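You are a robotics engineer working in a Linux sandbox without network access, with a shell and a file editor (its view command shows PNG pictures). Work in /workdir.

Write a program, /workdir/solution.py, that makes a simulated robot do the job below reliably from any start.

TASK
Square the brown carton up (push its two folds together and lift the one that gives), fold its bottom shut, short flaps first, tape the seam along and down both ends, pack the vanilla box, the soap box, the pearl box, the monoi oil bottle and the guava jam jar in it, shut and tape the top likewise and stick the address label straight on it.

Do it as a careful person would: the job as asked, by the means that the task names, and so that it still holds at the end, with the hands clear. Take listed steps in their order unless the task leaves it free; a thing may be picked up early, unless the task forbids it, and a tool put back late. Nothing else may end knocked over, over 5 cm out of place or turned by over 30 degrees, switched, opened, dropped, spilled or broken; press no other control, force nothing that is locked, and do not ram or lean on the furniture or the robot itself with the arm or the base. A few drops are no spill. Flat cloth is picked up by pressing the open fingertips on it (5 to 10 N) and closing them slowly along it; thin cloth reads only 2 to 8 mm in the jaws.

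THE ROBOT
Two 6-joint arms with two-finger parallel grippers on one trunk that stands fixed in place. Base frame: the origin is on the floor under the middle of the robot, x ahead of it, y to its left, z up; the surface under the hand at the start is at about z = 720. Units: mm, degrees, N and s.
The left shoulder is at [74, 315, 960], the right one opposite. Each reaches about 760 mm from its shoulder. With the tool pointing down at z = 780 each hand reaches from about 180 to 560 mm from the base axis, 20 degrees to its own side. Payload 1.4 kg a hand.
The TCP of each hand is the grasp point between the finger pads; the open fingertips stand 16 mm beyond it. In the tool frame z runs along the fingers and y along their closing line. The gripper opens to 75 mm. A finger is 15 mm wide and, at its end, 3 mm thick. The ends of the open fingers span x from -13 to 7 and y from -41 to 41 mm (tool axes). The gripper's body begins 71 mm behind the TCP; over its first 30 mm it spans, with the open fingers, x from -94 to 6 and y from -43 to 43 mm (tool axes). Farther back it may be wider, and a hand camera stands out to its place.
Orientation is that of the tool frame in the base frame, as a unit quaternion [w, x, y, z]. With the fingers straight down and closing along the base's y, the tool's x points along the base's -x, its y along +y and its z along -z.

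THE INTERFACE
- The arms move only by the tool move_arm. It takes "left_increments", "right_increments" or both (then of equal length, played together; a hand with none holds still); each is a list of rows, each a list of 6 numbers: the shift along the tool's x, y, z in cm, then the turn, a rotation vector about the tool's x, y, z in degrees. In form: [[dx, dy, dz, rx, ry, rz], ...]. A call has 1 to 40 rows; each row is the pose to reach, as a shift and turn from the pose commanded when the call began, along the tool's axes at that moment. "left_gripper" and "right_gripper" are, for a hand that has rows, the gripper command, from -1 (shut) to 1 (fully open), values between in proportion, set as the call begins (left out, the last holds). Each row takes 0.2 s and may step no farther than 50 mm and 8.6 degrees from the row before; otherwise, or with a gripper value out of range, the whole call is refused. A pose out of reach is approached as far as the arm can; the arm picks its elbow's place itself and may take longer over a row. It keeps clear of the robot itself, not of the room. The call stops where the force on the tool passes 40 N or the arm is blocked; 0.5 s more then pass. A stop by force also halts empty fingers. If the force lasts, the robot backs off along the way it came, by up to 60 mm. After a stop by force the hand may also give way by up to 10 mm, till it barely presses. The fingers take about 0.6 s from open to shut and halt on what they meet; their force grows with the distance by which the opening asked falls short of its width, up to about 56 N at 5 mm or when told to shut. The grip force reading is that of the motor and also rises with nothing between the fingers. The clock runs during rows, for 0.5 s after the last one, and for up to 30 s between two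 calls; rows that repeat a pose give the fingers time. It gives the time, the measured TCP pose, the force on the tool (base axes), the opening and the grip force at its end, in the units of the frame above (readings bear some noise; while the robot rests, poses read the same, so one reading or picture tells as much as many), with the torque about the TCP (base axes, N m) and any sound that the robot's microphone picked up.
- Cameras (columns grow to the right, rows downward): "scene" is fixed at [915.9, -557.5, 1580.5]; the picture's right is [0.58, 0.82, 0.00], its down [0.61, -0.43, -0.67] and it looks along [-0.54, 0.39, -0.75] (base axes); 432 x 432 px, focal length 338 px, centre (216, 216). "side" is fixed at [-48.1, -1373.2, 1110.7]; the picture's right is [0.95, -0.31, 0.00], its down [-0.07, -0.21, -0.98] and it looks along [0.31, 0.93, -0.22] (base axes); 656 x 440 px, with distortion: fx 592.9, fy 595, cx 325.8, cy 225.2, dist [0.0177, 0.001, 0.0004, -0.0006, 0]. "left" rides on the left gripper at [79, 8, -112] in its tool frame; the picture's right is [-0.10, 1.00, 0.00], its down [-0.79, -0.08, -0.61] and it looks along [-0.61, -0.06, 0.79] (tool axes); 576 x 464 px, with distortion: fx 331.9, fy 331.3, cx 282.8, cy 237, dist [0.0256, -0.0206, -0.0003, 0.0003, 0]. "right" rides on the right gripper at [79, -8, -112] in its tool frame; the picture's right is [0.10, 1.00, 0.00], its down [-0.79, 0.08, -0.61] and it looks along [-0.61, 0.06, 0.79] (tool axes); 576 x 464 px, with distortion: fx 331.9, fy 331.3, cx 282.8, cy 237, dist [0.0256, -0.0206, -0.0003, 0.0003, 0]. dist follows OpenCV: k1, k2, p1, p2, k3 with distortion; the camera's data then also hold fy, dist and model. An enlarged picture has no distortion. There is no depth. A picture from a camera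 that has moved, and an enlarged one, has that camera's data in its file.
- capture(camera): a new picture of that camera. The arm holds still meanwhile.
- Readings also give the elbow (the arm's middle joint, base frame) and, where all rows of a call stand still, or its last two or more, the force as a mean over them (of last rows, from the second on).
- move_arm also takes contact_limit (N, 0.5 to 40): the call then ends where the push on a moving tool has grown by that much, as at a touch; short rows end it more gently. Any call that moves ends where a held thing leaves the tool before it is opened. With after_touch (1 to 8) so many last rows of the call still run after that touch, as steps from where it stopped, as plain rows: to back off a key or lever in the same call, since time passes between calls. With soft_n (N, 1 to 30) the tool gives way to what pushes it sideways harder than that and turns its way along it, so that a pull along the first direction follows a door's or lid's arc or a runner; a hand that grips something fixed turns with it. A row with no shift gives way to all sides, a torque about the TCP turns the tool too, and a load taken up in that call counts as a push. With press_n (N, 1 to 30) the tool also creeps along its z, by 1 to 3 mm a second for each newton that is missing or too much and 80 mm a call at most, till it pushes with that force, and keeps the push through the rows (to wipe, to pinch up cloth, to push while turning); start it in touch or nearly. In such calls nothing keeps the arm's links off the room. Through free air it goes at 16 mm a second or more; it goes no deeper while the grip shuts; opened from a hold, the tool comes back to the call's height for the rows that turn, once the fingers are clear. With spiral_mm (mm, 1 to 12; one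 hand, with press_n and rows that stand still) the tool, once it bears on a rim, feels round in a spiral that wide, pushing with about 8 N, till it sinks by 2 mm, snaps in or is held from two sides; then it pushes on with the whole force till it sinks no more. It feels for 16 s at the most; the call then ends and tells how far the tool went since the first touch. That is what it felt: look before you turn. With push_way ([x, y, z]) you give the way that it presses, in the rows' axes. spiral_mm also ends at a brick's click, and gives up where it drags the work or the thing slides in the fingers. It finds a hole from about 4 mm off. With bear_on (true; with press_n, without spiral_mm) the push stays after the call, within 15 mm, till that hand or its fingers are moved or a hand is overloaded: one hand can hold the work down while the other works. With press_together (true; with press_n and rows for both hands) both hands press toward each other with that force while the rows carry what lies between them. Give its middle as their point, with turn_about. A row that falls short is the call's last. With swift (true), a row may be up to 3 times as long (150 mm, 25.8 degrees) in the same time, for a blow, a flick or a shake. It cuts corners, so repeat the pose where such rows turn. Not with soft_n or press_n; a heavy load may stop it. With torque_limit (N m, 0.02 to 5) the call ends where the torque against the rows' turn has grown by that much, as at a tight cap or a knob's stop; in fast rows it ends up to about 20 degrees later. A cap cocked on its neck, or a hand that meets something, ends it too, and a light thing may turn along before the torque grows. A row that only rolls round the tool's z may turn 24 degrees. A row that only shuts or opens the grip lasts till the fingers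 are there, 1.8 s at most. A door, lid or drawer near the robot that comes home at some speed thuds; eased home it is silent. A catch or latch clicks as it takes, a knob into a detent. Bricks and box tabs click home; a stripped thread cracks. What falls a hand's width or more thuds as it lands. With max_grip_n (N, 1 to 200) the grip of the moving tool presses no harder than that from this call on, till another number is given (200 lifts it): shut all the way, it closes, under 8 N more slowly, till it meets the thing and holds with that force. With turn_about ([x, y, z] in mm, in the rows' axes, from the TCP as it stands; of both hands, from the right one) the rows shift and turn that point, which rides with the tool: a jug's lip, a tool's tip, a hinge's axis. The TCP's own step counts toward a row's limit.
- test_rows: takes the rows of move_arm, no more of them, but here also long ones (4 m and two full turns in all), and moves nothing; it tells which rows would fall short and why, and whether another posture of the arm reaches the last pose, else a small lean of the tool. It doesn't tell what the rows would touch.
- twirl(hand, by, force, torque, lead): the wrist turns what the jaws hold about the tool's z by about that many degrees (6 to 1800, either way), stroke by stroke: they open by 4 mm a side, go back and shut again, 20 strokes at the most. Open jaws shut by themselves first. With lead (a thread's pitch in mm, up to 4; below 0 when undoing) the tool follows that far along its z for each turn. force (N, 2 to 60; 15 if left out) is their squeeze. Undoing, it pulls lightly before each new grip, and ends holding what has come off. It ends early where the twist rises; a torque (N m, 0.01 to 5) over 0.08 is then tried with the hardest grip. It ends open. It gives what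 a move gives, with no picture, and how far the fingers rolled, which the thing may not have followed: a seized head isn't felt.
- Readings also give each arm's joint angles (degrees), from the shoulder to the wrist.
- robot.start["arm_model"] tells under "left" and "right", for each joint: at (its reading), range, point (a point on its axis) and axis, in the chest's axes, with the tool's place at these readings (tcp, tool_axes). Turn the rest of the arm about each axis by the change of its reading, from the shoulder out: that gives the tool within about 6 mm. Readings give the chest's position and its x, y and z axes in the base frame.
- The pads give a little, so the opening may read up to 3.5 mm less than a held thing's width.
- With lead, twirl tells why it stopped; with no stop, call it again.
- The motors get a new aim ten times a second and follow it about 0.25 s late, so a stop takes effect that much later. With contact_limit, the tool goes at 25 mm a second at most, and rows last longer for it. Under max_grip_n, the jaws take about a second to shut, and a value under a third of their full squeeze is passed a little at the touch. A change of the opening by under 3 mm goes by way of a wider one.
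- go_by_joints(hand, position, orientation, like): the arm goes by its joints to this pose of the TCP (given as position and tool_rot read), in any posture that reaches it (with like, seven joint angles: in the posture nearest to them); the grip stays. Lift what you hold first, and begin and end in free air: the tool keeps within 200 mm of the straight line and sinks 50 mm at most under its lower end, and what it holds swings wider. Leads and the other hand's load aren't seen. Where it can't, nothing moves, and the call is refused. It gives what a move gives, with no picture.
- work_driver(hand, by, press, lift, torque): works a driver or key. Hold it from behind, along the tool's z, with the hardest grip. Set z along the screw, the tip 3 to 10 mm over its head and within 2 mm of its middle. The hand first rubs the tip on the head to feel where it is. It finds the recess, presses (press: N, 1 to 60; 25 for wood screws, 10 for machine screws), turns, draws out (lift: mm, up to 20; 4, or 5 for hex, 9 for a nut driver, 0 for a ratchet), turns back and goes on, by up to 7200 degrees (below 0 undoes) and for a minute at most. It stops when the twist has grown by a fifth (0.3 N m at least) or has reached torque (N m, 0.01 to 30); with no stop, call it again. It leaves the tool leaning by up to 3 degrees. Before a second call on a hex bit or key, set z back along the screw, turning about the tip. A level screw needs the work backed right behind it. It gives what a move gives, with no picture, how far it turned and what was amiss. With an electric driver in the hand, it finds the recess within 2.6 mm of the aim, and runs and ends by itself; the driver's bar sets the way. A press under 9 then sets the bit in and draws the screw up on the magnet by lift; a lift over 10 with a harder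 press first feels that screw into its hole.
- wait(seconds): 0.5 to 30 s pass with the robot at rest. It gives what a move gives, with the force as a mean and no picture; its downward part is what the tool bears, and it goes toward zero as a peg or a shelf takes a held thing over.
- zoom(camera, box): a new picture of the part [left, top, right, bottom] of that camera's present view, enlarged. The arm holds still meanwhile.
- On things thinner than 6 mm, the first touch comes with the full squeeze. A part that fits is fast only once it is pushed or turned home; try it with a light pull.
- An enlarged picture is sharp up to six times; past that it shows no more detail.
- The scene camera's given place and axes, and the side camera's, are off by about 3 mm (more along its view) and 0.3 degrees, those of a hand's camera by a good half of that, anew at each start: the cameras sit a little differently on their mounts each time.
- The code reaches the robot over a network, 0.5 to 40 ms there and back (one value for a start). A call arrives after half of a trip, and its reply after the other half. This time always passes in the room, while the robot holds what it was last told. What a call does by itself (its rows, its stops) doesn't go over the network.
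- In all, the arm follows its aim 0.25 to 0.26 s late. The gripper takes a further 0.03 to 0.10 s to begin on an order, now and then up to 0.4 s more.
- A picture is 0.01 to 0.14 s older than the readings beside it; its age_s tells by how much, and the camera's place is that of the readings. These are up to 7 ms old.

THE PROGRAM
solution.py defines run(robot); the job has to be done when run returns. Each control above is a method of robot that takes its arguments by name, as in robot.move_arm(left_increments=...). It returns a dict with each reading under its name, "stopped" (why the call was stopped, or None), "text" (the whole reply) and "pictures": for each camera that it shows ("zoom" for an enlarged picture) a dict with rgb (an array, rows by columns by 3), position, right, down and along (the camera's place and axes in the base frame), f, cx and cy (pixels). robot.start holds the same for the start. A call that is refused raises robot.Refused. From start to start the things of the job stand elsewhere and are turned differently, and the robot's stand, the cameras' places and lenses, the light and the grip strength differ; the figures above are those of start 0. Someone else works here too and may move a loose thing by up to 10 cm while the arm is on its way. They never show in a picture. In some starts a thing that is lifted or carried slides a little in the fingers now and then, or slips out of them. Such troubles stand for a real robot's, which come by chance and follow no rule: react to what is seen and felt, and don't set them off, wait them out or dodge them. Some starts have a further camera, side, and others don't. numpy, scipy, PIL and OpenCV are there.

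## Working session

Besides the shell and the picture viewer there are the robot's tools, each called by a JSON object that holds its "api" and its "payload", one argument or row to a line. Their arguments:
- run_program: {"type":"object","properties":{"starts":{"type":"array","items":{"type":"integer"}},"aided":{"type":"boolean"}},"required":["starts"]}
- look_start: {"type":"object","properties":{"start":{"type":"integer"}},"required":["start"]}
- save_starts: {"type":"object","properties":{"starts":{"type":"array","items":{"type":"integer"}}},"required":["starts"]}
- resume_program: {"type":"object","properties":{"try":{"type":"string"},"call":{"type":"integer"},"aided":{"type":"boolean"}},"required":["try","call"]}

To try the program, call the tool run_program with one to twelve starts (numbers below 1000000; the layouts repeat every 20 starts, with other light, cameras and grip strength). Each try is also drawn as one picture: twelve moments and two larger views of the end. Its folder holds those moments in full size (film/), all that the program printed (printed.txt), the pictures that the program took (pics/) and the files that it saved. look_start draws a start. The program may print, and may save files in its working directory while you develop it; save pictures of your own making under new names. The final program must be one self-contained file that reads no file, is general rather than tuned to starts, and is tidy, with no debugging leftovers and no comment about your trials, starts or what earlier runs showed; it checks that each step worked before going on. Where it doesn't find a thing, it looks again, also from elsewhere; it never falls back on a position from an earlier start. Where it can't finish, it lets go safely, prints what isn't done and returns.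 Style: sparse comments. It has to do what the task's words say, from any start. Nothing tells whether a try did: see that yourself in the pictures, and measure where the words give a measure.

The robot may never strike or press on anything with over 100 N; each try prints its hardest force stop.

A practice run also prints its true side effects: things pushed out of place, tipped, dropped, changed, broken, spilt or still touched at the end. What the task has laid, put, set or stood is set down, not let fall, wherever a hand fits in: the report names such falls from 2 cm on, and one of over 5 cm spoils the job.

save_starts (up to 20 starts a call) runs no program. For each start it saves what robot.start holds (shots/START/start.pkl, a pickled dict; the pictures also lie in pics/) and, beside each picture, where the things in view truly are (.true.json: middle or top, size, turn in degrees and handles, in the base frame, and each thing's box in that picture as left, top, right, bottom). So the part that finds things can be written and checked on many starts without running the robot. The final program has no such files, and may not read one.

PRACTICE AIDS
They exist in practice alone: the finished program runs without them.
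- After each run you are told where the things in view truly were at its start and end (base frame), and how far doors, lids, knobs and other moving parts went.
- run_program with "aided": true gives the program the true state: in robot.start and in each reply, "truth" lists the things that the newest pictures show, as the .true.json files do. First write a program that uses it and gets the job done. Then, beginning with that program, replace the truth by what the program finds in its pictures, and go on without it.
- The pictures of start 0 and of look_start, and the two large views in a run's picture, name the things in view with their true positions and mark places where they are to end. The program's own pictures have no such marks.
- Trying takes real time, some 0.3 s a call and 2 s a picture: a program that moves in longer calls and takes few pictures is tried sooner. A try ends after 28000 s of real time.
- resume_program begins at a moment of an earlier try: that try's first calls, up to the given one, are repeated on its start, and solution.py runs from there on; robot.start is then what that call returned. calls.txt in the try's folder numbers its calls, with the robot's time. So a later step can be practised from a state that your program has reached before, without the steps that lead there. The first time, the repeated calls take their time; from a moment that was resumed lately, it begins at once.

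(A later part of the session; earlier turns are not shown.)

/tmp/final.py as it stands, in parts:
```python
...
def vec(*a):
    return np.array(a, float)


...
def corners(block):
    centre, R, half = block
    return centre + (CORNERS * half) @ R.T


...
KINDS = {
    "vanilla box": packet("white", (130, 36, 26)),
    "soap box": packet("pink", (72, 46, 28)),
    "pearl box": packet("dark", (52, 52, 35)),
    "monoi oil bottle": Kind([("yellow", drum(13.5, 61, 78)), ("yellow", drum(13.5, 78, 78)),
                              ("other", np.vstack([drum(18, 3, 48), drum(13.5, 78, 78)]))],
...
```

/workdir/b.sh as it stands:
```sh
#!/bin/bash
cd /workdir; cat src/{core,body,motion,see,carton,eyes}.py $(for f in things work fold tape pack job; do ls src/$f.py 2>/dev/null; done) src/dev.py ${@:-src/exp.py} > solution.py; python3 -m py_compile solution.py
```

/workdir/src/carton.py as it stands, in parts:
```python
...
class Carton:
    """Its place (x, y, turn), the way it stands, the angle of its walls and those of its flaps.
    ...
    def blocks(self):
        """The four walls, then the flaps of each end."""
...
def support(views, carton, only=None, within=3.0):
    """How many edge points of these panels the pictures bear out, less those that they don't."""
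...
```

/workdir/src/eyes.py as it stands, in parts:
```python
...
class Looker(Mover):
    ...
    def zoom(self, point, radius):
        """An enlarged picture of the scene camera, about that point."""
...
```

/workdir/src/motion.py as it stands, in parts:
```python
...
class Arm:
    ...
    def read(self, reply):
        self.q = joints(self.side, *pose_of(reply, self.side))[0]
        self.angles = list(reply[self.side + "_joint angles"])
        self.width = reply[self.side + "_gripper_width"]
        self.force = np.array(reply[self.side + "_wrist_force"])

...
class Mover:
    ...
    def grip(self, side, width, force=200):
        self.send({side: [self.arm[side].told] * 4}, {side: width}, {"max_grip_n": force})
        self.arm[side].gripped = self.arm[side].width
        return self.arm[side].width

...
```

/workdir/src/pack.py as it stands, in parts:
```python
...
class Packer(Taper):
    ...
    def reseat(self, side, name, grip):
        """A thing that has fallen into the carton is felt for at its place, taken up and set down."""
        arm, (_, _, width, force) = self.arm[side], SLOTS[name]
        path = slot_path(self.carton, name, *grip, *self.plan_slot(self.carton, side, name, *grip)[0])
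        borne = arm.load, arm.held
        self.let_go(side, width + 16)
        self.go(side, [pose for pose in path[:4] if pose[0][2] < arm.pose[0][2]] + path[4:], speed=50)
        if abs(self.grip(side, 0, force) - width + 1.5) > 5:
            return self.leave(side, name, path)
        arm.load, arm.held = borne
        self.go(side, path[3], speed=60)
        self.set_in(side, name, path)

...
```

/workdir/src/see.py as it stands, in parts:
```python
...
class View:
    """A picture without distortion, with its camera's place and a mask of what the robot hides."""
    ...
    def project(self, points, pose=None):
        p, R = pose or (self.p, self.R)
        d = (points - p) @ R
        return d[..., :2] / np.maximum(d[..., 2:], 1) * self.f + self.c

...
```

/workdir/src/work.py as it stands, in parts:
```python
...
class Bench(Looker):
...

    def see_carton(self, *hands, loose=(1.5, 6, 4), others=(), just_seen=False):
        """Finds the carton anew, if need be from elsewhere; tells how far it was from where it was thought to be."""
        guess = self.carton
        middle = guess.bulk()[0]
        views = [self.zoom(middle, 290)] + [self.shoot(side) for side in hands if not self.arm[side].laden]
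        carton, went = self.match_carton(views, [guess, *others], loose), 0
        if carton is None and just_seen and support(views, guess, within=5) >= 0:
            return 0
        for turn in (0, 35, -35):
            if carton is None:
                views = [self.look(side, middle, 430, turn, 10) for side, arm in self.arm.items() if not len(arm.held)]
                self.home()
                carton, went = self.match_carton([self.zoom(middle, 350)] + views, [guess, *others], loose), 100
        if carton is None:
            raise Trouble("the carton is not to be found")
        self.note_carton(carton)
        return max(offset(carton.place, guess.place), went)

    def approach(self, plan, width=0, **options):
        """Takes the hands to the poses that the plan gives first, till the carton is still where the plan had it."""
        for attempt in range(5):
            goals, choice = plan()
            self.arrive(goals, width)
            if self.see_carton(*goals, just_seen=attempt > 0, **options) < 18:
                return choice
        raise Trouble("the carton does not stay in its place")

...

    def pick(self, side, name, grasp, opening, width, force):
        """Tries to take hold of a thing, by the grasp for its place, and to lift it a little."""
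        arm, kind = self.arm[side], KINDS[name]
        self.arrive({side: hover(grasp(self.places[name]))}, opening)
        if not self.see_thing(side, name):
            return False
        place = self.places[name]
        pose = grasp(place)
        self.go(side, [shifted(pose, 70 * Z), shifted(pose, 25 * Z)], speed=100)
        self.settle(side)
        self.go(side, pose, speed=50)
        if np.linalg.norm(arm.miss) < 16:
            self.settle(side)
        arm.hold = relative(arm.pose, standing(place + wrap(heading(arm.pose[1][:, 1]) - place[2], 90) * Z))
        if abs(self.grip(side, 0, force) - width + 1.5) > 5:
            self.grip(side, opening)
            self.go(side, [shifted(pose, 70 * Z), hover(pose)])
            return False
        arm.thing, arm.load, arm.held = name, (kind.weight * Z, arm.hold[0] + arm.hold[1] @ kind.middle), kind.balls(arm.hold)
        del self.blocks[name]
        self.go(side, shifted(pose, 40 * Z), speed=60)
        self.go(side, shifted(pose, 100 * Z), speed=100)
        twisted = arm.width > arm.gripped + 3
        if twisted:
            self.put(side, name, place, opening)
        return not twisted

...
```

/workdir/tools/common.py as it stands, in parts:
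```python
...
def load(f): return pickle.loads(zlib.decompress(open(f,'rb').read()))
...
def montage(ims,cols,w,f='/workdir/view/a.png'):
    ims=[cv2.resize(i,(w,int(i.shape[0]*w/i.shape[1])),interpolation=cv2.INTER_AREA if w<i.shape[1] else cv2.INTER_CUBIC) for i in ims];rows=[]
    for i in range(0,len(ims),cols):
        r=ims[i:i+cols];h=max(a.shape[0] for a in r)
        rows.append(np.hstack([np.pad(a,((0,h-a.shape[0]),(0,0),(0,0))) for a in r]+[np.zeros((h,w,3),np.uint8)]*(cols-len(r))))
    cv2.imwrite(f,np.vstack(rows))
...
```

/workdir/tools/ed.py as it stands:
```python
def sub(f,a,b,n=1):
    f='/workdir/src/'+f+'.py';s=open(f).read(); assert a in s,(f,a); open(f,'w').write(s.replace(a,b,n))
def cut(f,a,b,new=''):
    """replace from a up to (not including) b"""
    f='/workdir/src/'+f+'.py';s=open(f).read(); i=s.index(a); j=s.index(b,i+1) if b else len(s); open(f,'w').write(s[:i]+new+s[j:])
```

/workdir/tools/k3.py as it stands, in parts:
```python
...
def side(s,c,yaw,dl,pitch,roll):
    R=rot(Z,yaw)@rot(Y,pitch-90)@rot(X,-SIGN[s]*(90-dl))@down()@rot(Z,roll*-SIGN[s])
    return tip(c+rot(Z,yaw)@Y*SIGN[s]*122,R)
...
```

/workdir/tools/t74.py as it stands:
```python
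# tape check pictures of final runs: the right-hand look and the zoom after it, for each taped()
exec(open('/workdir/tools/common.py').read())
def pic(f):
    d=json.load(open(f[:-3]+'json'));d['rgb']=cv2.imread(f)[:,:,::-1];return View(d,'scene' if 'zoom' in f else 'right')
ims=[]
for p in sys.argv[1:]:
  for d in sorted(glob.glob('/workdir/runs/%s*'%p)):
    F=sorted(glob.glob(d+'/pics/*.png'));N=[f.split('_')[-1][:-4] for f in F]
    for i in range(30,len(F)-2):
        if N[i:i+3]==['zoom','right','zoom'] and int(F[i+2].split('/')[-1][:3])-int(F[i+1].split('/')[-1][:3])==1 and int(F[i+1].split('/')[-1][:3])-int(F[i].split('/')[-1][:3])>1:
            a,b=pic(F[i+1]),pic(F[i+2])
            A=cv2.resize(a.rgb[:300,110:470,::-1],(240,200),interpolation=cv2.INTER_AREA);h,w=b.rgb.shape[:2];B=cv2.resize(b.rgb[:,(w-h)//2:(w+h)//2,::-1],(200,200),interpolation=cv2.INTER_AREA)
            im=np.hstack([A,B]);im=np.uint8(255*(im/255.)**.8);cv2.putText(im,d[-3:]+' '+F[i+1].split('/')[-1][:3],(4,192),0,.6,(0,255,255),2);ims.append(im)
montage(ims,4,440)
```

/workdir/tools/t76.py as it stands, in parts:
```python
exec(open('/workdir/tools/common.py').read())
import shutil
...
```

View /workdir/view/b.png

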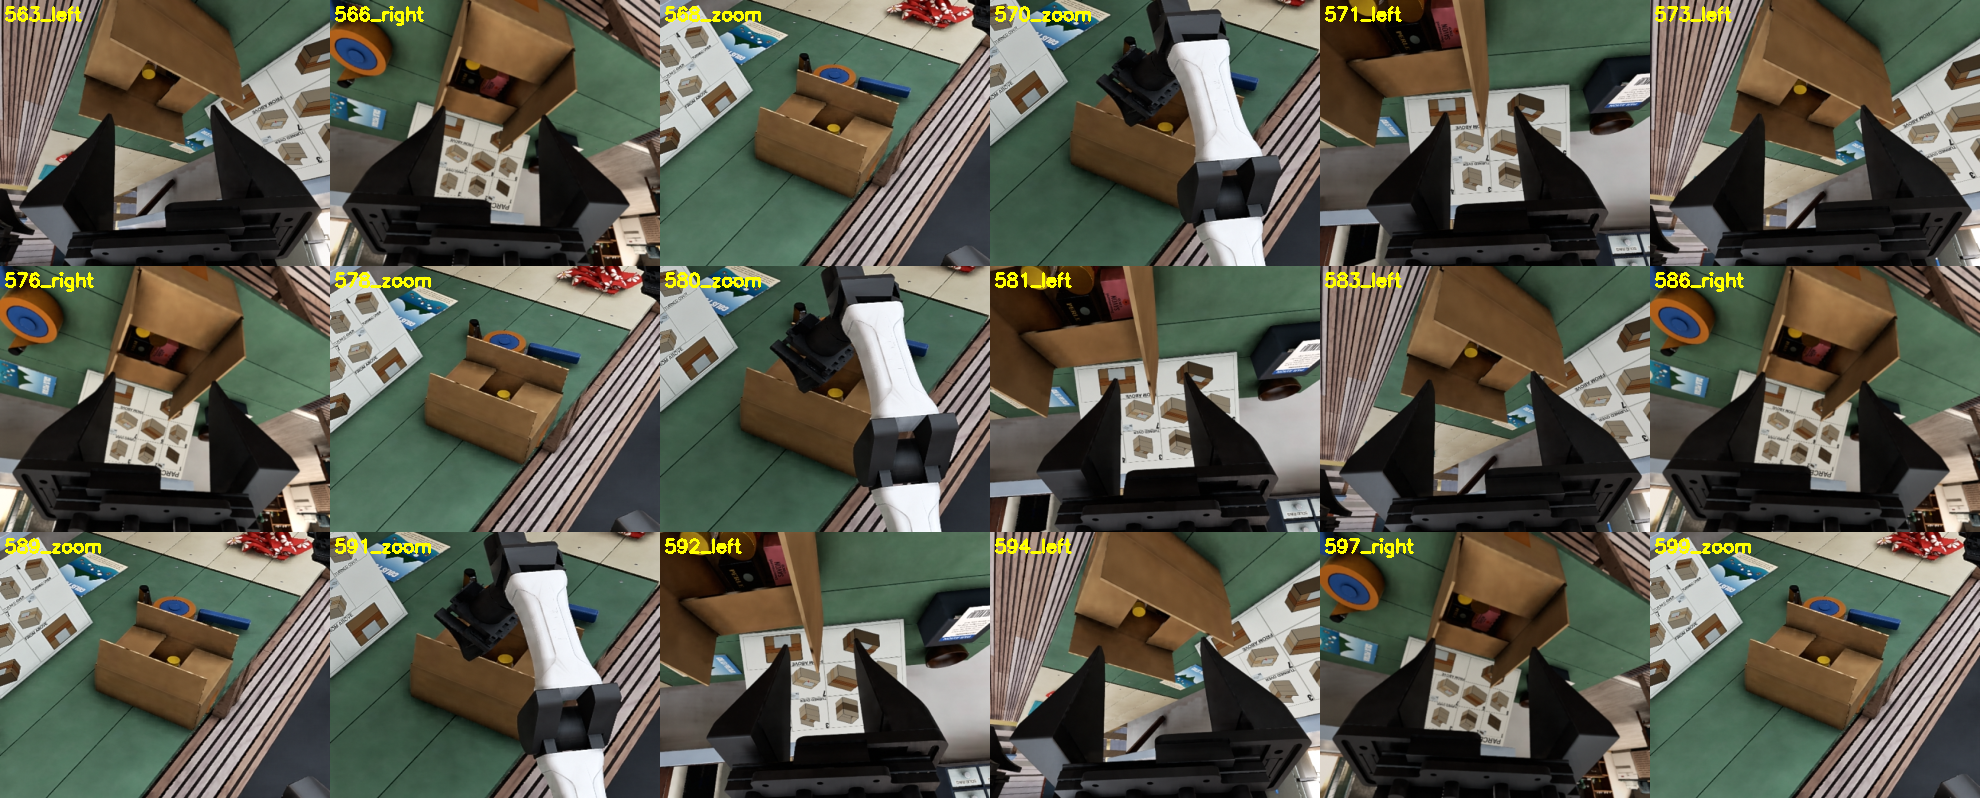

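View /workdir/view/c.png

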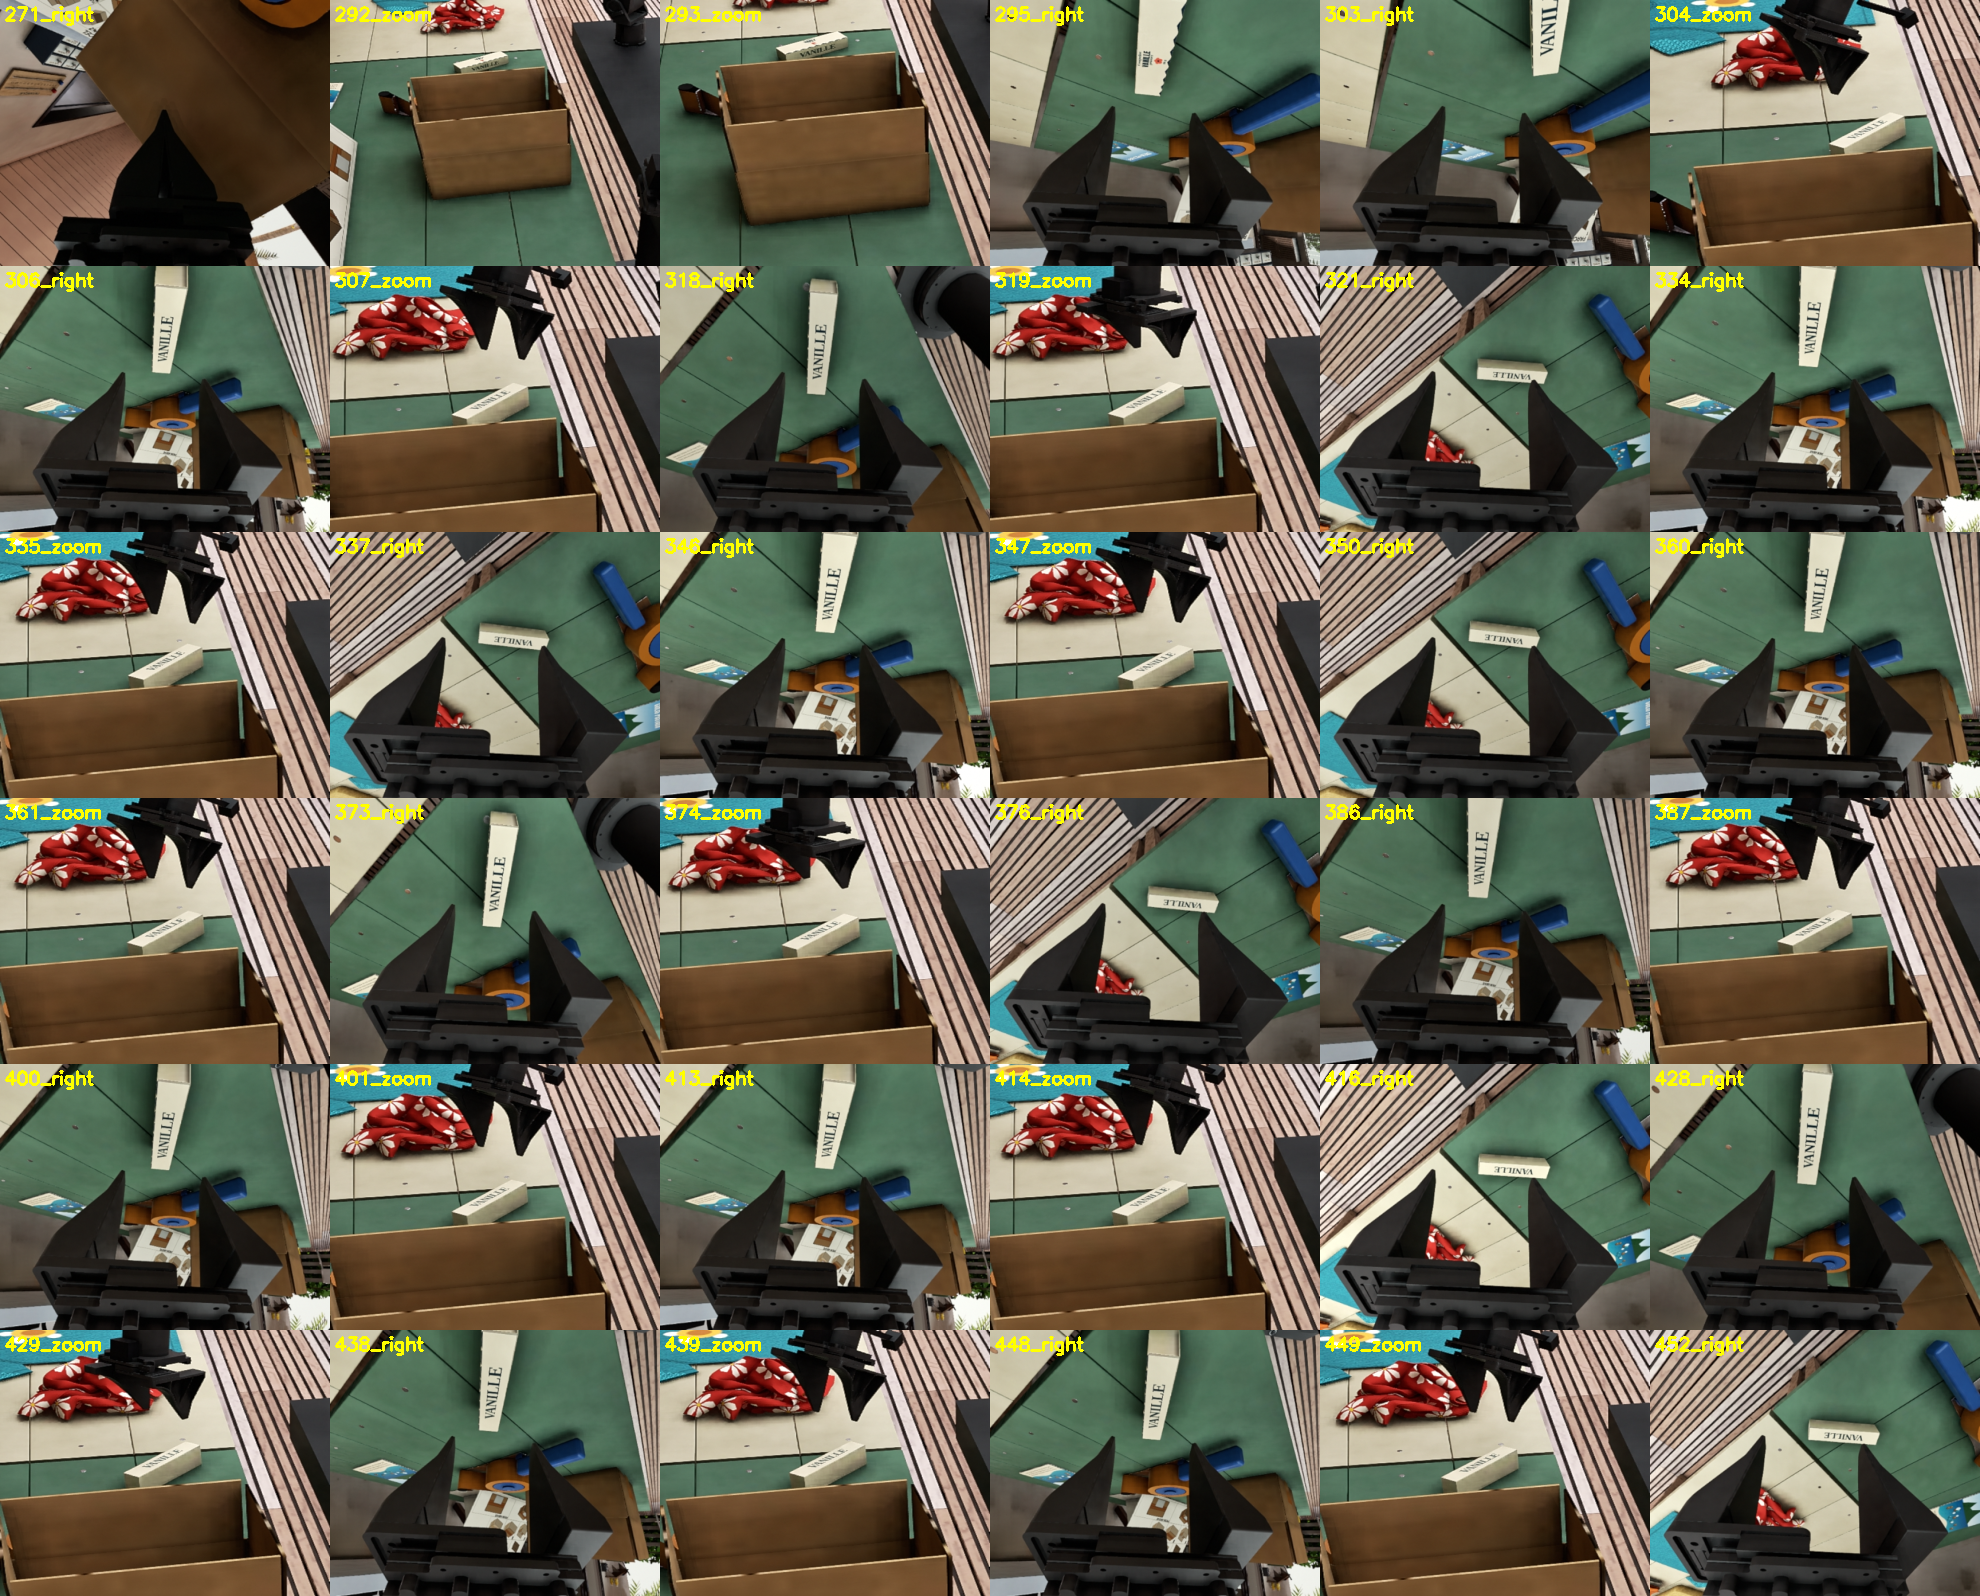

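```bash
cd /workdir && cat src/things.py; cat src/eyes.py | sed -n 55,115p
```

```text
# The loose things

def slab(size, centre):
    return corners((vec(*centre), np.eye(3), vec(*size) / 2))


def drum(radius, low, high, x=0.0, y=0.0):
    ring = rz(np.arange(0, 360, 22.5)) @ X * radius * 1.012 + vec(x, y, 0)
    return np.vstack([ring + z * Z for z in {low, high}])


class Kind:
    """What a thing looks like, as convex parts of one colour each, and the blocks that it fills; z = 0 is its foot."""

    def __init__(self, parts, solids, period, weight=0.8, middle=(0, 0, 20), ends=(0,), must_show=()):
        self.parts, self.solids, self.period, self.weight, self.middle = parts, solids, period, weight, vec(*middle)
        self.size, self.ends, self.must_show = vec(*solids[0][0]), ends, [parts[k] for k in must_show]
        self.filling = np.vstack([block_balls(block, 24) for block in self.blocks(0 * X, 0)])

    def blocks(self, place, level=TABLE):
        return [(vec(*place[:2], level) + rz(place[2]) @ centre, rz(place[2]), vec(*size) / 2) for size, centre in self.solids]

    def balls(self, hold):
        return placed(self.filling, *hold)


def standing(place, level=TABLE):
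    return vec(*place[:2], level), rz(place[2])


def packet(shade, size):
    solid = size, (0, 0, size[2] / 2)
    coloured = slab(*solid) if shade == "dark" else slab((*size[:2], 0), (0, 0, size[2]))
    return Kind([(shade, coloured), ("other", slab(*solid))], [solid], 90 if size[0] == size[1] else 180)


def toppled(kind):
    width, _, length = kind.size
    parts = [(shade, (points - length / 2 * Z) @ ry(90) + width / 2 * Z) for shade, points in kind.parts]
    return Kind(parts, [((length, width, width), (0, 0, width / 2))], 180, ends=(0, 180))


HANDLE = (133, 22, 32), (-86.5, -17, 29)
ROLL = drum(54, 5, 53, 37.5, 8.5)
TAPE = ("orange", ROLL), ("orange", drum(12, 5, 53, 141.5, -50.5))
KINDS = {
    "vanilla box": packet("white", (130, 36, 26)),
    "soap box": packet("pink", (72, 46, 28)),
    "pearl box": packet("dark", (52, 52, 35)),
    "monoi oil bottle": Kind([("yellow", drum(13.5, 61, 78)), ("yellow", drum(13.5, 78, 78)), ("other", np.vstack([drum(18, 3, 48), drum(13.5, 78, 78)]))],
                             [((36, 36, 78), (0, 0, 39))], 0),
    "guava jam jar": Kind([("gold", drum(19, 48, 66)), ("warm", np.vstack([drum(23, 4, 38), drum(19, 66, 66)])), ("red", drum(23, 4, 40))],
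                          [((46, 46, 66), (0, 0, 33))], 0),
    "label": Kind([("white", slab((98, 76, 0), (-8, 0, 75))), ("blue", slab((16, 76, 0), (49, 0, 75)))],
                  [((140, 116, 74), (26, 0, 37)), ((114, 76, 2), (0, 0, 75))], 360),
    "tape gun": Kind([("blue", drum(37, 53, 53, 37.5, 8.5)), ("blue", slab(*HANDLE)), ("tape", ROLL)],
                     [HANDLE, ((86, 86, 58), (37.5, 8.5, 29)), ((70, 60, 54), (120, -33, 27))], 360, 4.2, (20, 0, 29), must_show=[1]),
}
GOODS = list(KINDS)[:5]
KINDS.update({"toppled " + name: toppled(KINDS[name]) for name in GOODS[3:]})
COMPASS = (rz(np.arange(7, 360, 15)) @ X)[:, :2]


def forms(name):
    """The names of a thing as it stands and as it may lie."""
    return [form for form in KINDS if form.split()[-2:] == name.split()[-2:]]


def contrast(view, shade, points, reach):
    """How well the outline of a convex part has its colour within and not without: the sum and what of it is seen."""
    uv = view.project(points)
    ring = np.take_along_axis(uv, (uv @ COMPASS.T).argmax(1)[..., None], 1)
    edge = np.roll(ring, -1, 1) - ring
    length = np.linalg.norm(edge, axis=2)
    out = unit(edge[..., ::-1] * [1, -1])[:, :, None] * reach
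    line = ring[:, :, None] + edge[:, :, None] * np.linspace(0.1, 0.9, 5)[:, None]
    image = view.soft(shade, 0.5 * reach)
    inner, outer = (cv2.remap(image, np.float32(line + k * out).reshape(len(uv), -1, 2), None, cv2.INTER_LINEAR) for k in (-1, 1))
    seen = inner[..., 1] * outer[..., 1] * np.repeat(length / (5 * length.sum(1, keepdims=True) + 1e-9), 5, 1)
    return ((inner[..., 0] - outer[..., 0]) * seen).sum(1), seen.sum(1)


def likeness(views, parts, stand, reach):
    """For each trial pose, how well all parts show in all views; stand puts a part's points there."""
    total, seen = 0, 0.5
    for shade, points in parts:
        points = stand(points)
        for view in views:
            scale = view.scale(points.reshape(-1, 3).mean(0))
            value, share = contrast(view, shade, points, np.clip(round(2 * reach * scale) / 2, 1.5, 14))
            total, seen = total + value, seen + share
    return total / np.maximum(seen, 0.8 * len(parts))


def find(views, name, around, span, level=TABLE):
    """The best place (x, y, turn) for a thing within span of around, and how well it fits there.

    The search turns the thing about the middle of its first part.
    """
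    kind = KINDS[name]
    shade, points = kind.parts[0]
    middle, half = (points.max(0) + points.min(0)) / 2, np.ptp(points, axis=0) / 2
    pivot, span = middle * [1, 1, 0], np.minimum(span, (1e3, 1e3, kind.period / 2))
    middle = middle - pivot + level * Z
    steps = [np.arange(-np.floor(s / d), np.floor(s / d) + 1) * d for s, d in zip(span, (7, 7, 8 if kind.size[0] > 60 else 15))]
    grid = np.stack(np.meshgrid(*steps), -1).reshape(-1, 3)
    grid = np.vstack([grid + around + end * Z + rz(around[2] + end) @ pivot for end in kind.ends])
    inner, outer = (stood(middle + size * (rz(np.arange(0, 360, 60)) @ X), grid) for size in (0.6 * half, half + 24))
    filled = np.max([v.at(image, inner).mean(1) - 0.75 * v.at(image, outer).mean(1) for v in views for image in [v.soft(shade, 2).prod(-1)]], 0)
    grid = grid[np.argsort(-filled)[:min((filled > 0.1).sum(), 3000)]]
    views = [v for v in views if len(grid) and v.at(v.clear, stood(middle[None], grid)).any()]
    if not views:
        return vec(*around), 0.0

    def score(reach):
        def value(places):
            def stand(points):
                return stood(points - pivot + level * Z, places)

            lacking = sum(np.maximum(0.15 - likeness(views, [part], stand, 5), 0) for part in kind.must_show)
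            return likeness(views, kind.parts, stand, reach) - 2 * lacking
        return value

    place = grid[score(5)(grid).argmax()]
    turn = 3 * (kind.period > 0)
    place = climb(score(3), place, (4, 4, 3 * turn), (2, 2, 3), 1)[0]
    place = climb(score(1.5), place, (2, 2, turn), (1, 1, 1.5), 3)[0]
    return place - rz(place[2]) @ pivot, score(2.5)(place[None])[0]


def find_gun(view, pose, hold):
    """How the gun lies between the fingers, in which it may have slid and swung, and how well its tape fits there."""
    def holds(rows):
        return ry(rows[:, 2]) @ hold[0] + rows[:, :1] * X + rows[:, 1:2] * Z, ry(rows[:, 2]) @ hold[1]

    def score(reach):
        def value(rows):
            p, R = holds(rows)
            p, R = pose[0] + p @ pose[1].T, pose[1] @ R
            return (likeness([view], TAPE, lambda points: np.einsum("nij,mj->nmi", R, points) + p[:, None], reach)
                    - ((rows / (70, 70, 70)) ** 2).sum(1))
        return value

    row = climb(score(4), (0, 0, 0), (16, 16, 12), (4, 4, 1.5), 1)[0]
    row, quality = climb(score(2), row, (4, 4, 2), (2, 2, 1), 3)
    return tuple(part[0] for part in holds(row[None])), quality


def table_edge(views, covering=None):
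    """The x of the table's near edge, where its colour begins; what lies under the covering block tells nothing."""
    points = np.moveaxis(np.mgrid[100:480:3, -500:601:15, TABLE:TABLE + 1, 0:1], 0, -1)[:, :, 0]
    bare = block_gap(points, [covering]) > 12 if covering else 1
    gain = sum((v.at((v.colour("table") - 0.25) * v.clear, points[..., 0, :3]) * bare).sum(1) for v in views)
    return points[np.cumsum(gain[::-1])[::-1].argmax(), 0, 0, 0]


def poster_foot(views, guess):
    """The place of the line on which the poster stands."""
    line = np.arange(-150, 151, 10.0)[:, None] * Y + TABLE * Z
    whites = [v.colour("white") * v.clear for v in views]
    greens = [v.colour("table") * v.clear for v in views]

    def score(places):
        sheet, before = stood(line + vec(3, 0, 6), places), stood(line - 7 * X, places)
        return sum((v.at(white, sheet) * v.at(green, before)).mean(1) for v, white, green in zip(views, whites, greens))

    place, value = climb(score, guess, (70, 0, 14), (5, 1, 2), 2)
    return place if value > 0.4 else guess - 25 * X


def poster_blocks(foot):
    """The leaning poster, and the shelf and what else stands behind it."""
    R, p = rz(foot[2]) @ ry(24), vec(*foot[:2], TABLE)
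    return [(p + R @ vec(40, 0, 170), R, vec(40, 255, 170)), (p + vec(330, 0, 300), np.eye(3), vec(180, 900, 300))]
        view = View(self.robot.capture(camera=side)["pictures"][side], side)
        view.state = arm.q, arm.lag, self.mount[side]
        view.p, view.R = camera_pose(side, *view.state, arm.cal)
        return self.masked(view)

    def facing(self, side, point, R, distance):
        """The pose with these axes from which the hand's camera has the point just above the fingers."""
        offset, axes = self.mount[side]
        return point - R @ (offset + distance * unit(axes @ vec(0, -0.3, 1))), R

    def lookout(self, side, point, distance, turn=0, pitch=5):
        way = heading(point - base(side)) + turn

        def pose(extra, lean, far):
            return self.facing(side, point, down(way + extra, pitch + lean), distance + far)

        def score(*option):
            return self.room({side: [pose(*option)]}, 75, (), True)

        return pose(*self.choose(score, (0, -20, 20, -40, 40, -65, 65), (0, -12, 12, 25, -25), (0, -40, 50, 100, 160), enough=45,
                                 cost=lambda extra, lean, far: 0.1 * abs(extra) + 0.2 * abs(lean) + 0.05 * abs(far))[0])

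    def look(self, side, point, distance=300, turn=0, pitch=5):
        self.arrive({side: self.lookout(side, point, distance, turn, pitch)}, 75)
        return self.shoot(side)


def locate_camera(view, carton):
    """Puts the camera where the carton's edges say; gives the information on its pose, or None."""
    blocks, pose, x = carton.blocks(), (view.p, view.R), np.zeros(6)
    hand = view.name in SIGN
    for reach in (60, 40, 24, 14, 8, 4, 3, 3) if hand else (12, 6, 4, 3, 3):
        edges = Edges(view, blocks, spacing=8).match(reach)
        if len(edges.uv) < 40:
            return None
        x, H = solve(lambda x: edges.miss(blocks, nudged(pose, x)), edges.weight, x, np.zeros(6),
                     vec(9, 9, 9, 3, 3, 3) / (1 if hand else 3), max(reach / 3, 1.0))
        view.p, view.R = nudged(pose, x)
    return H if edges.hits(1.5)[edges.outer].mean() > 0.5 else None


def calibrate(sightings, carton):
    """Fits both arms, the scene camera and the carton's place to where each picture of it was truly taken from."""
    noise = np.diag(vec(0.9, 0.9, 0.9, 0.17, 0.17, 0.17) ** 2)
    whiten = [np.linalg.cholesky(np.linalg.inv(np.linalg.inv(H + 1e-6 * np.eye(6)) + noise * (view.name in SIGN))).T
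              for view, _, H in sightings]
    spread = np.r_[CAL_SPREAD, CAL_SPREAD, 3.5, 3.5, 3.5, 0.3, 0.3, 0.3, 30, 30, 5]
    rest = {side: joints(side, vec(350, 270 * s, 800), down())[0] for side, s in SIGN.items()}

    def miss(x):
        cal, turn, out = {"left": x[:17], "right": x[17:34]}, rz(x[42]), []
        for (view, given, _), W in zip(sightings, whiten):
            model = camera_pose(view.name, *view.state, cal[view.name]) if view.name in SIGN else nudged(given, x[34:40])
            seen = carton.centre + vec(*x[40:42], 0) + turn @ (view.p - carton.centre), turn @ view.R
            out.append(W @ difference(model, seen))
        return np.concatenate(out + [(true_pose(side, q, 0, cal[side])[0] - forward(side, q)[0]) / 2 for side, q in rest.items()])

    x = np.zeros(43)
    for soft in (30, 8, 3):
        x, _ = solve(miss, np.full(len(miss(x)), soft ** 2), x, np.zeros(43), spread, soft, 2)
    return {"left": x[:17], "right": x[17:34]}, x[34:40], carton.moved(carton.place + x[40:])
```

```bash
cd /workdir && grep -n "^def support" -A14 src/*.py; grep -n "def bring" -B48 -A26 src/fold.py | cut -c1-190; cat > tools/t77.py <<'EOF'
exec(open('/workdir/tools/common.py').read())
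def pic(f):
    d=json.load(open(f[:-3]+'json'));d['rgb']=cv2.imread(f)[:,:,::-1];return View(d,'scene' if 'zoom' in f else 'right')
ims=[]
F=sorted(glob.glob('/workdir/runs/084_start224/pics/*zoom.png'))[-15:]
c=Carton(vec(449,-152,1),'upright',88.0);c.flaps[0]=[1,87,1,87];c.flaps[1]=90
for f in F:
    v=pic(f);im=np.ascontiguousarray(v.rgb[:,:,::-1])
    for b in c.blocks()[:8]:
        for uv in v.project(corners(b)):cv2.circle(im,tuple(int(x) for x in uv),3,(255,0,255),-1)
    cv2.putText(im,f.split('/')[-1][:-4],(4,30),0,1,(0,255,255),2);ims.append(cv2.resize(im,(380,380),interpolation=cv2.INTER_AREA))
montage(ims,5,380)
EOF
python3 tools/t77.py
```

```text
src/carton.py:110:def support(views, carton, only=None, within=3.0):
src/carton.py-111-    """How many edge points of these panels the pictures bear out, less those that they don't."""
src/carton.py-112-    blocks, total = carton.blocks(), 0
src/carton.py-113-    for view in views:
src/carton.py-114-        pixels = np.clip(within * view.scale(carton.centre), 1.5, 7)
src/carton.py-115-        edges = Edges(view, blocks, only, 16).match(pixels + 0.9)
src/carton.py-116-        total += ((edges.weight * np.exp(-(edges.offset / pixels) ** 2) - np.where(edges.outer, 0.4, 0.15)) * np.where(edges.outer, 1, 1.6)).sum()
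src/carton.py-117-    return total
src/carton.py-118-
src/carton.py-119-
src/carton.py-120-def scan_angles(views, carton, span):
src/carton.py-121-    """Tries all angles of the walls of a lying carton, or those within the span for each upper flap of a standing one."""
src/carton.py-122-    if carton.stance == "lying":
src/carton.py-123-        return max((carton.moved(walls=angle) for angle in np.arange(2.0, 120, 4)), key=lambda c: support(views, c, within=6))
src/carton.py-124-    for k in (0, 2) if carton.shutting else (0, 2, 1, 3):
350-            if rest("left") > 86.5 - 2 * attempt and rest("right") > 81 - 2 * attempt:
351-                return
352-            self.move(**{side: shifted(arm.aim, 60 * Z) for side, arm in self.arm.items()}, speed=80)
353-        raise Trouble("the short flaps do not stay down")
354-
355-    def drag_path(self, place, k, way, pitch, along):
356-        return [pinch_pose(self.carton.moved(self.carton.place + (place - self.carton.place) * u), k, way, pitch, along, up)
357-                for u, up in ((0, 0), (0, 45), (0.25, 20), (0.5, 20), (0.75, 20), (1, 45), (1, 0))]
358-
359-    def plan_drag(self, place):
360-        """The best way to take the carton there by a long flap."""
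361-        ways = [way for way in (0, 180) if abs(wrap((self.carton.yaw + place[2]) / 2 + way)) < 110]
362-        return self.choose(lambda side, *option: self.room({side: self.drag_path(place, *option)}, 40, alone=True),
363-                           SIGN, (0, 2), ways, (30, 15, 45), (0, -50, 50), cost=lambda side, k, way, pitch, along: 0.05 * abs(pitch - 30) + 0.06 * abs(along))
364-
365-    def drag(self, place, lift):
366-        def plan():
367-            side, *option = self.plan_drag(place)[0]
368-            self.home(OTHER[side])
369-            return {side: pinch_pose(self.carton, *option, 75)}, (side, option)
370-
371-        side, option = self.approach(plan, 50)
372-        path = self.drag_path(place, *option)
373-        self.go(side, path[1])
374-        self.settle(side)
375-        self.go(side, path[0], speed=60)
376-        if self.grip(side, 0, 25) > 1:
377-            self.go(side, [shifted(path[0], lift * Z)] + [shifted(pose, (lift - 20) * Z) for pose in path[2:5]] + [shifted(path[6], lift * Z)], speed=70, turn=25)
378-            behind = np.clip(self.arm[side].miss, -15, 15) * [1, 1, 0] * (lift == 0)
379-            self.go(side, shifted(path[6], -Z - behind), speed=35, hold=1)
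380-            self.note_carton(self.carton.moved(place))
381-        self.grip(side, 50)
382-        self.go(side, shifted(self.arm[side].aim, 55 * Z))
383-        self.see_carton(side)
384-
385-    def step_toward(self, goal):
386-        """The goal, or a place on the way to it, to which the carton can be taken in one go."""
387-        def place(part, dx, dy):
388-            return self.carton.place + (goal - self.carton.place) * part + vec(dx, dy, 0)
389-
390-        def score(*option):
391-            for u in (1, 0.75, 0.5, 0.25):
392-                yield self.free(self.carton.moved(self.carton.place + (place(*option) - self.carton.place) * u)) + 6
393-            yield self.plan_drag(place(*option))[1]
394-
395-        parts = (1, 0.5) if abs(goal[2] - self.carton.yaw) < 100 else (0.5,)
396-        return place(*self.choose(score, parts, (0, -30, 30), (0, -50, 50), enough=8, cost=lambda part, dx, dy: 6 * (1 - part) + 0.2 * np.hypot(dx, dy) * part ** 2)[0])
397-
398:    def bring(self, suits, *ranges, lift=15, enough=12):
399-        """Moves the open carton till it stands where it suits what comes next."""
400-        def score(*place):
401-            yield self.free(self.carton.moved(place)) + enough - 12
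402-            yield from suits(self.carton.moved(place))
403-
404-        goal, room = self.choose(score, *ranges, enough=enough)
405-        for attempt in range(6):
406-            least = min(room, enough) * (0.75 - 0.1 * attempt) - 1
407-            if offset(self.carton.place, vec(*goal)) < max(8, 5 * attempt) or all(part > least for part in suits(self.carton)):
408-                return
409-            self.drag(self.step_toward(vec(*goal)), lift)
410-        raise Trouble("the carton cannot be brought to its place")
```

View /workdir/view/a.png

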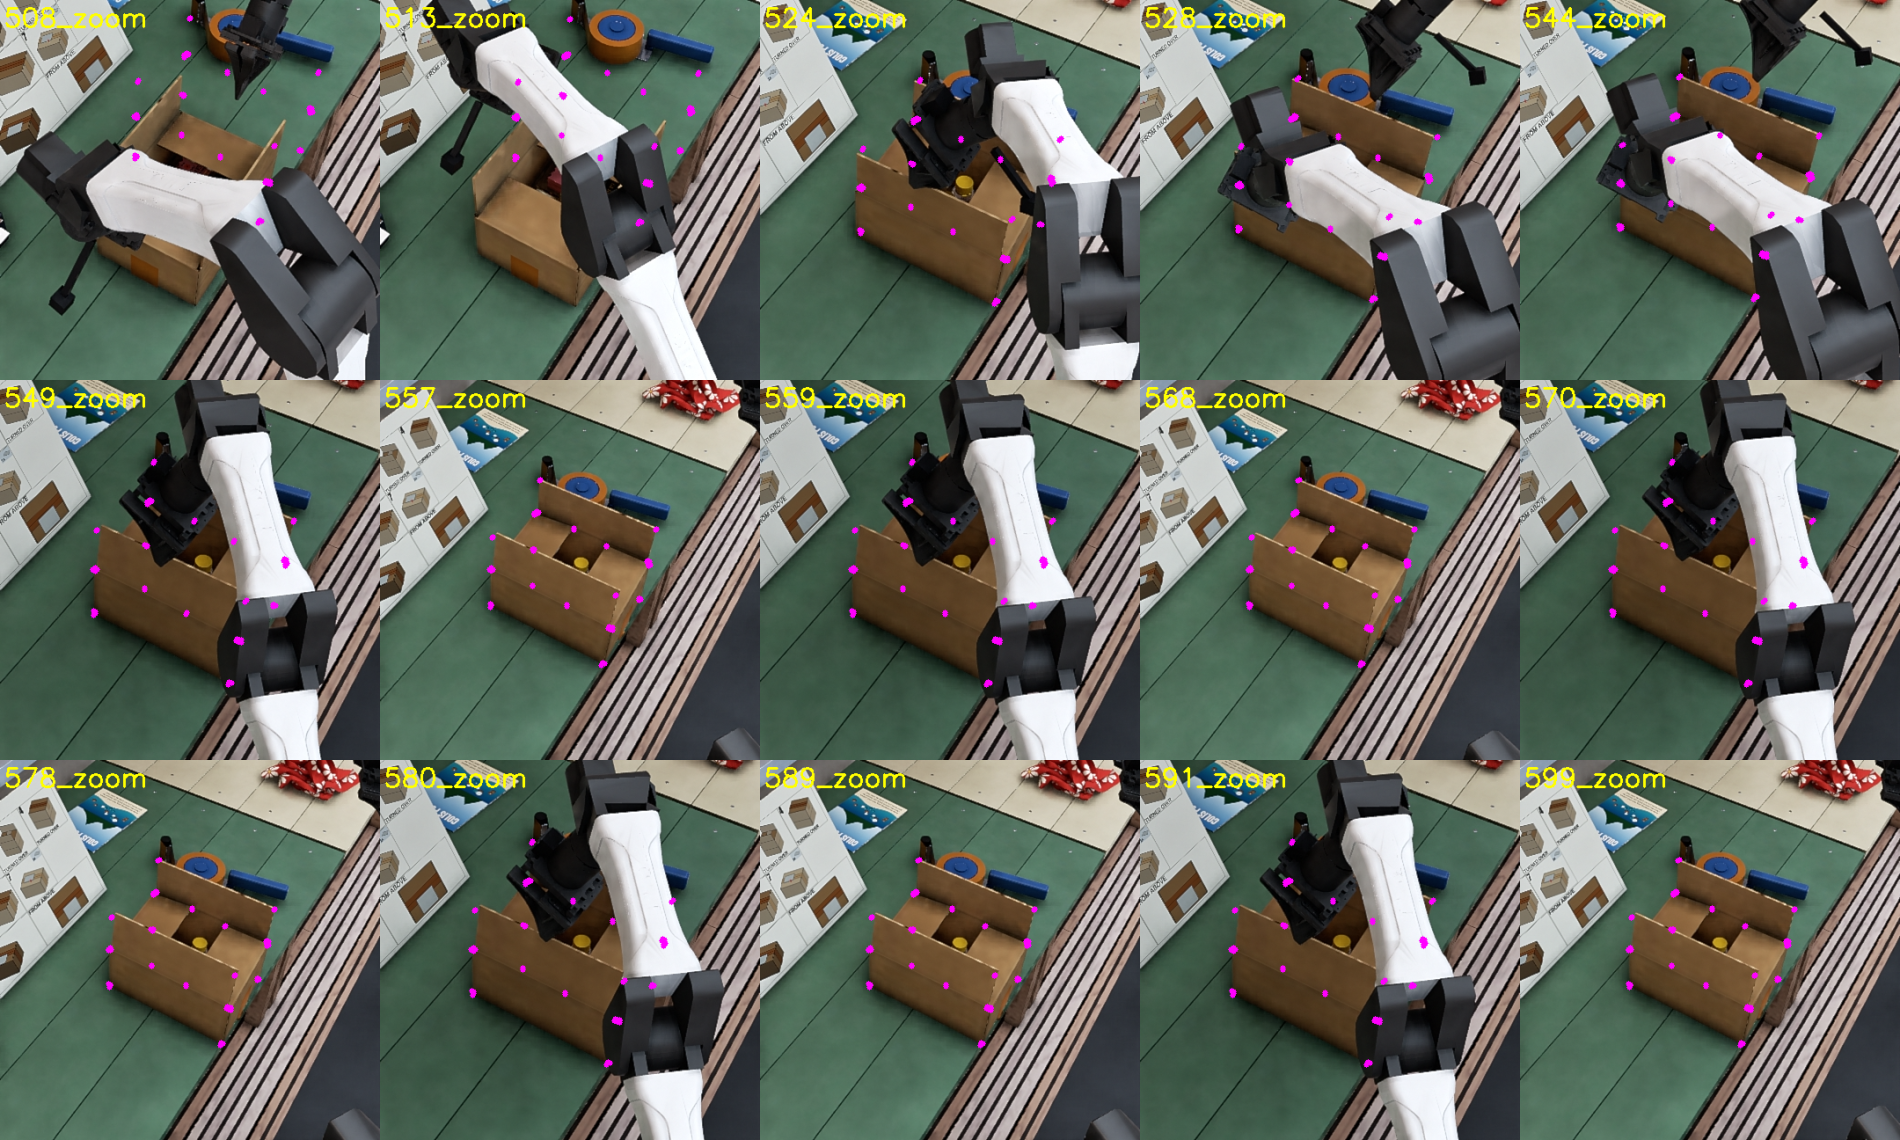

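```bash
cd /workdir && cat > /tmp/e5.py <<'EOF'
exec(open('tools/ed.py').read())
sub('work','others=(), just_seen=False):','others=(), times_seen=0):')
sub('work','''        if carton is None and just_seen and support(views, guess, within=5) >= 0:
''','''        # An arm may hide a carton that has just been seen from elsewhere
        if carton is None and (times_seen > 1 or times_seen and support(views, guess, within=5) >= 0):
''')
sub('work','just_seen=attempt > 0','times_seen=attempt')
sub('work','''    def pick(self, side''','''    def clasp(self, side, name, width, force):
        """Shuts the fingers and tells whether they hold the thing; a box may have rolled onto its side."""
        widths = vec(width, KINDS[name].size[2] if name.endswith("box") else width)
        return abs(self.grip(side, 0, force) - widths + 1.5).min() <= 5

    def pick(self, side''')
sub('work','if abs(self.grip(side, 0, force) - width + 1.5) > 5:','if not self.clasp(side, name, width, force):')
sub('pack','if abs(self.grip(side, 0, force) - width + 1.5) > 5:','if not self.clasp(side, name, width, force):')
EOF
python3 /tmp/e5.py; grep -n just_seen src/*.py; ./b.sh; python3 tools/t74.py 084_; sed -n 338,353p src/fold.py; grep -n "raise Trouble" src/*.py
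```

```text
                    press(**{side: ([max(angle - k, rest(side)) for k in (10, 0)], 64, 4.5 * (angle > rest(side) + 10)) for side in SIGN})
            for side in SIGN:
                if rest(side) < 87:
                    press(**{side: ([100], 66, 3), OTHER[side]: ([104], 48, 5)})
                    press(**{side: ([115, 130, 145, 153 + 3 * attempt], 66, 3)})
                    self.wait(12)
                    press(**{side: ([130, 110], 60, 1)})
            self.relax()
            self.move(**{side: [flap_pose(self.carton, side, True, options[side], angle, 55, gap) for angle, gap in ((95, 8), (70, 25), (40, 55))]
                         for side in SIGN}, speed=80)
            self.carton.flaps[0, 1::2] = 92
            self.see_carton("left", "right", loose=(4, 20, 4))
            if rest("left") > 86.5 - 2 * attempt and rest("right") > 81 - 2 * attempt:
                return
            self.move(**{side: shifted(arm.aim, 60 * Z) for side, arm in self.arm.items()}, speed=80)
        raise Trouble("the short flaps do not stay down")
src/fold.py:211:        raise Trouble("the carton does not stay square")
src/fold.py:283:        raise Trouble("the carton does not stand on its end")
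src/fold.py:353:        raise Trouble("the short flaps do not stay down")
src/fold.py:410:        raise Trouble("the carton cannot be brought to its place")
src/motion.py:342:        raise Trouble("the %s arm found no free way" % side)
src/pack.py:188:        raise Trouble("the %s is not packed" % name)
src/pack.py:202:        raise Trouble("the carton does not turn over")
src/pack.py:314:                    raise Trouble("the label is askew")
src/pack.py:316:        raise Trouble("the label is not on the carton")
src/tape.py:199:        raise Trouble("the tape gun is not put back")
src/tape.py:223:        raise Trouble("the tape gun does not stay in the hand")
src/tape.py:358:        raise Trouble("the seam is not taped from end to end")
src/work.py:74:            raise Trouble("the carton is not to be found")
src/work.py:85:        raise Trouble("the carton does not stay in its place")
src/work.py:103:                raise Trouble("not to be found: " + ", ".join(names))
src/work.py:207:        raise Trouble("the hands' cameras do not show the carton clearly")
```

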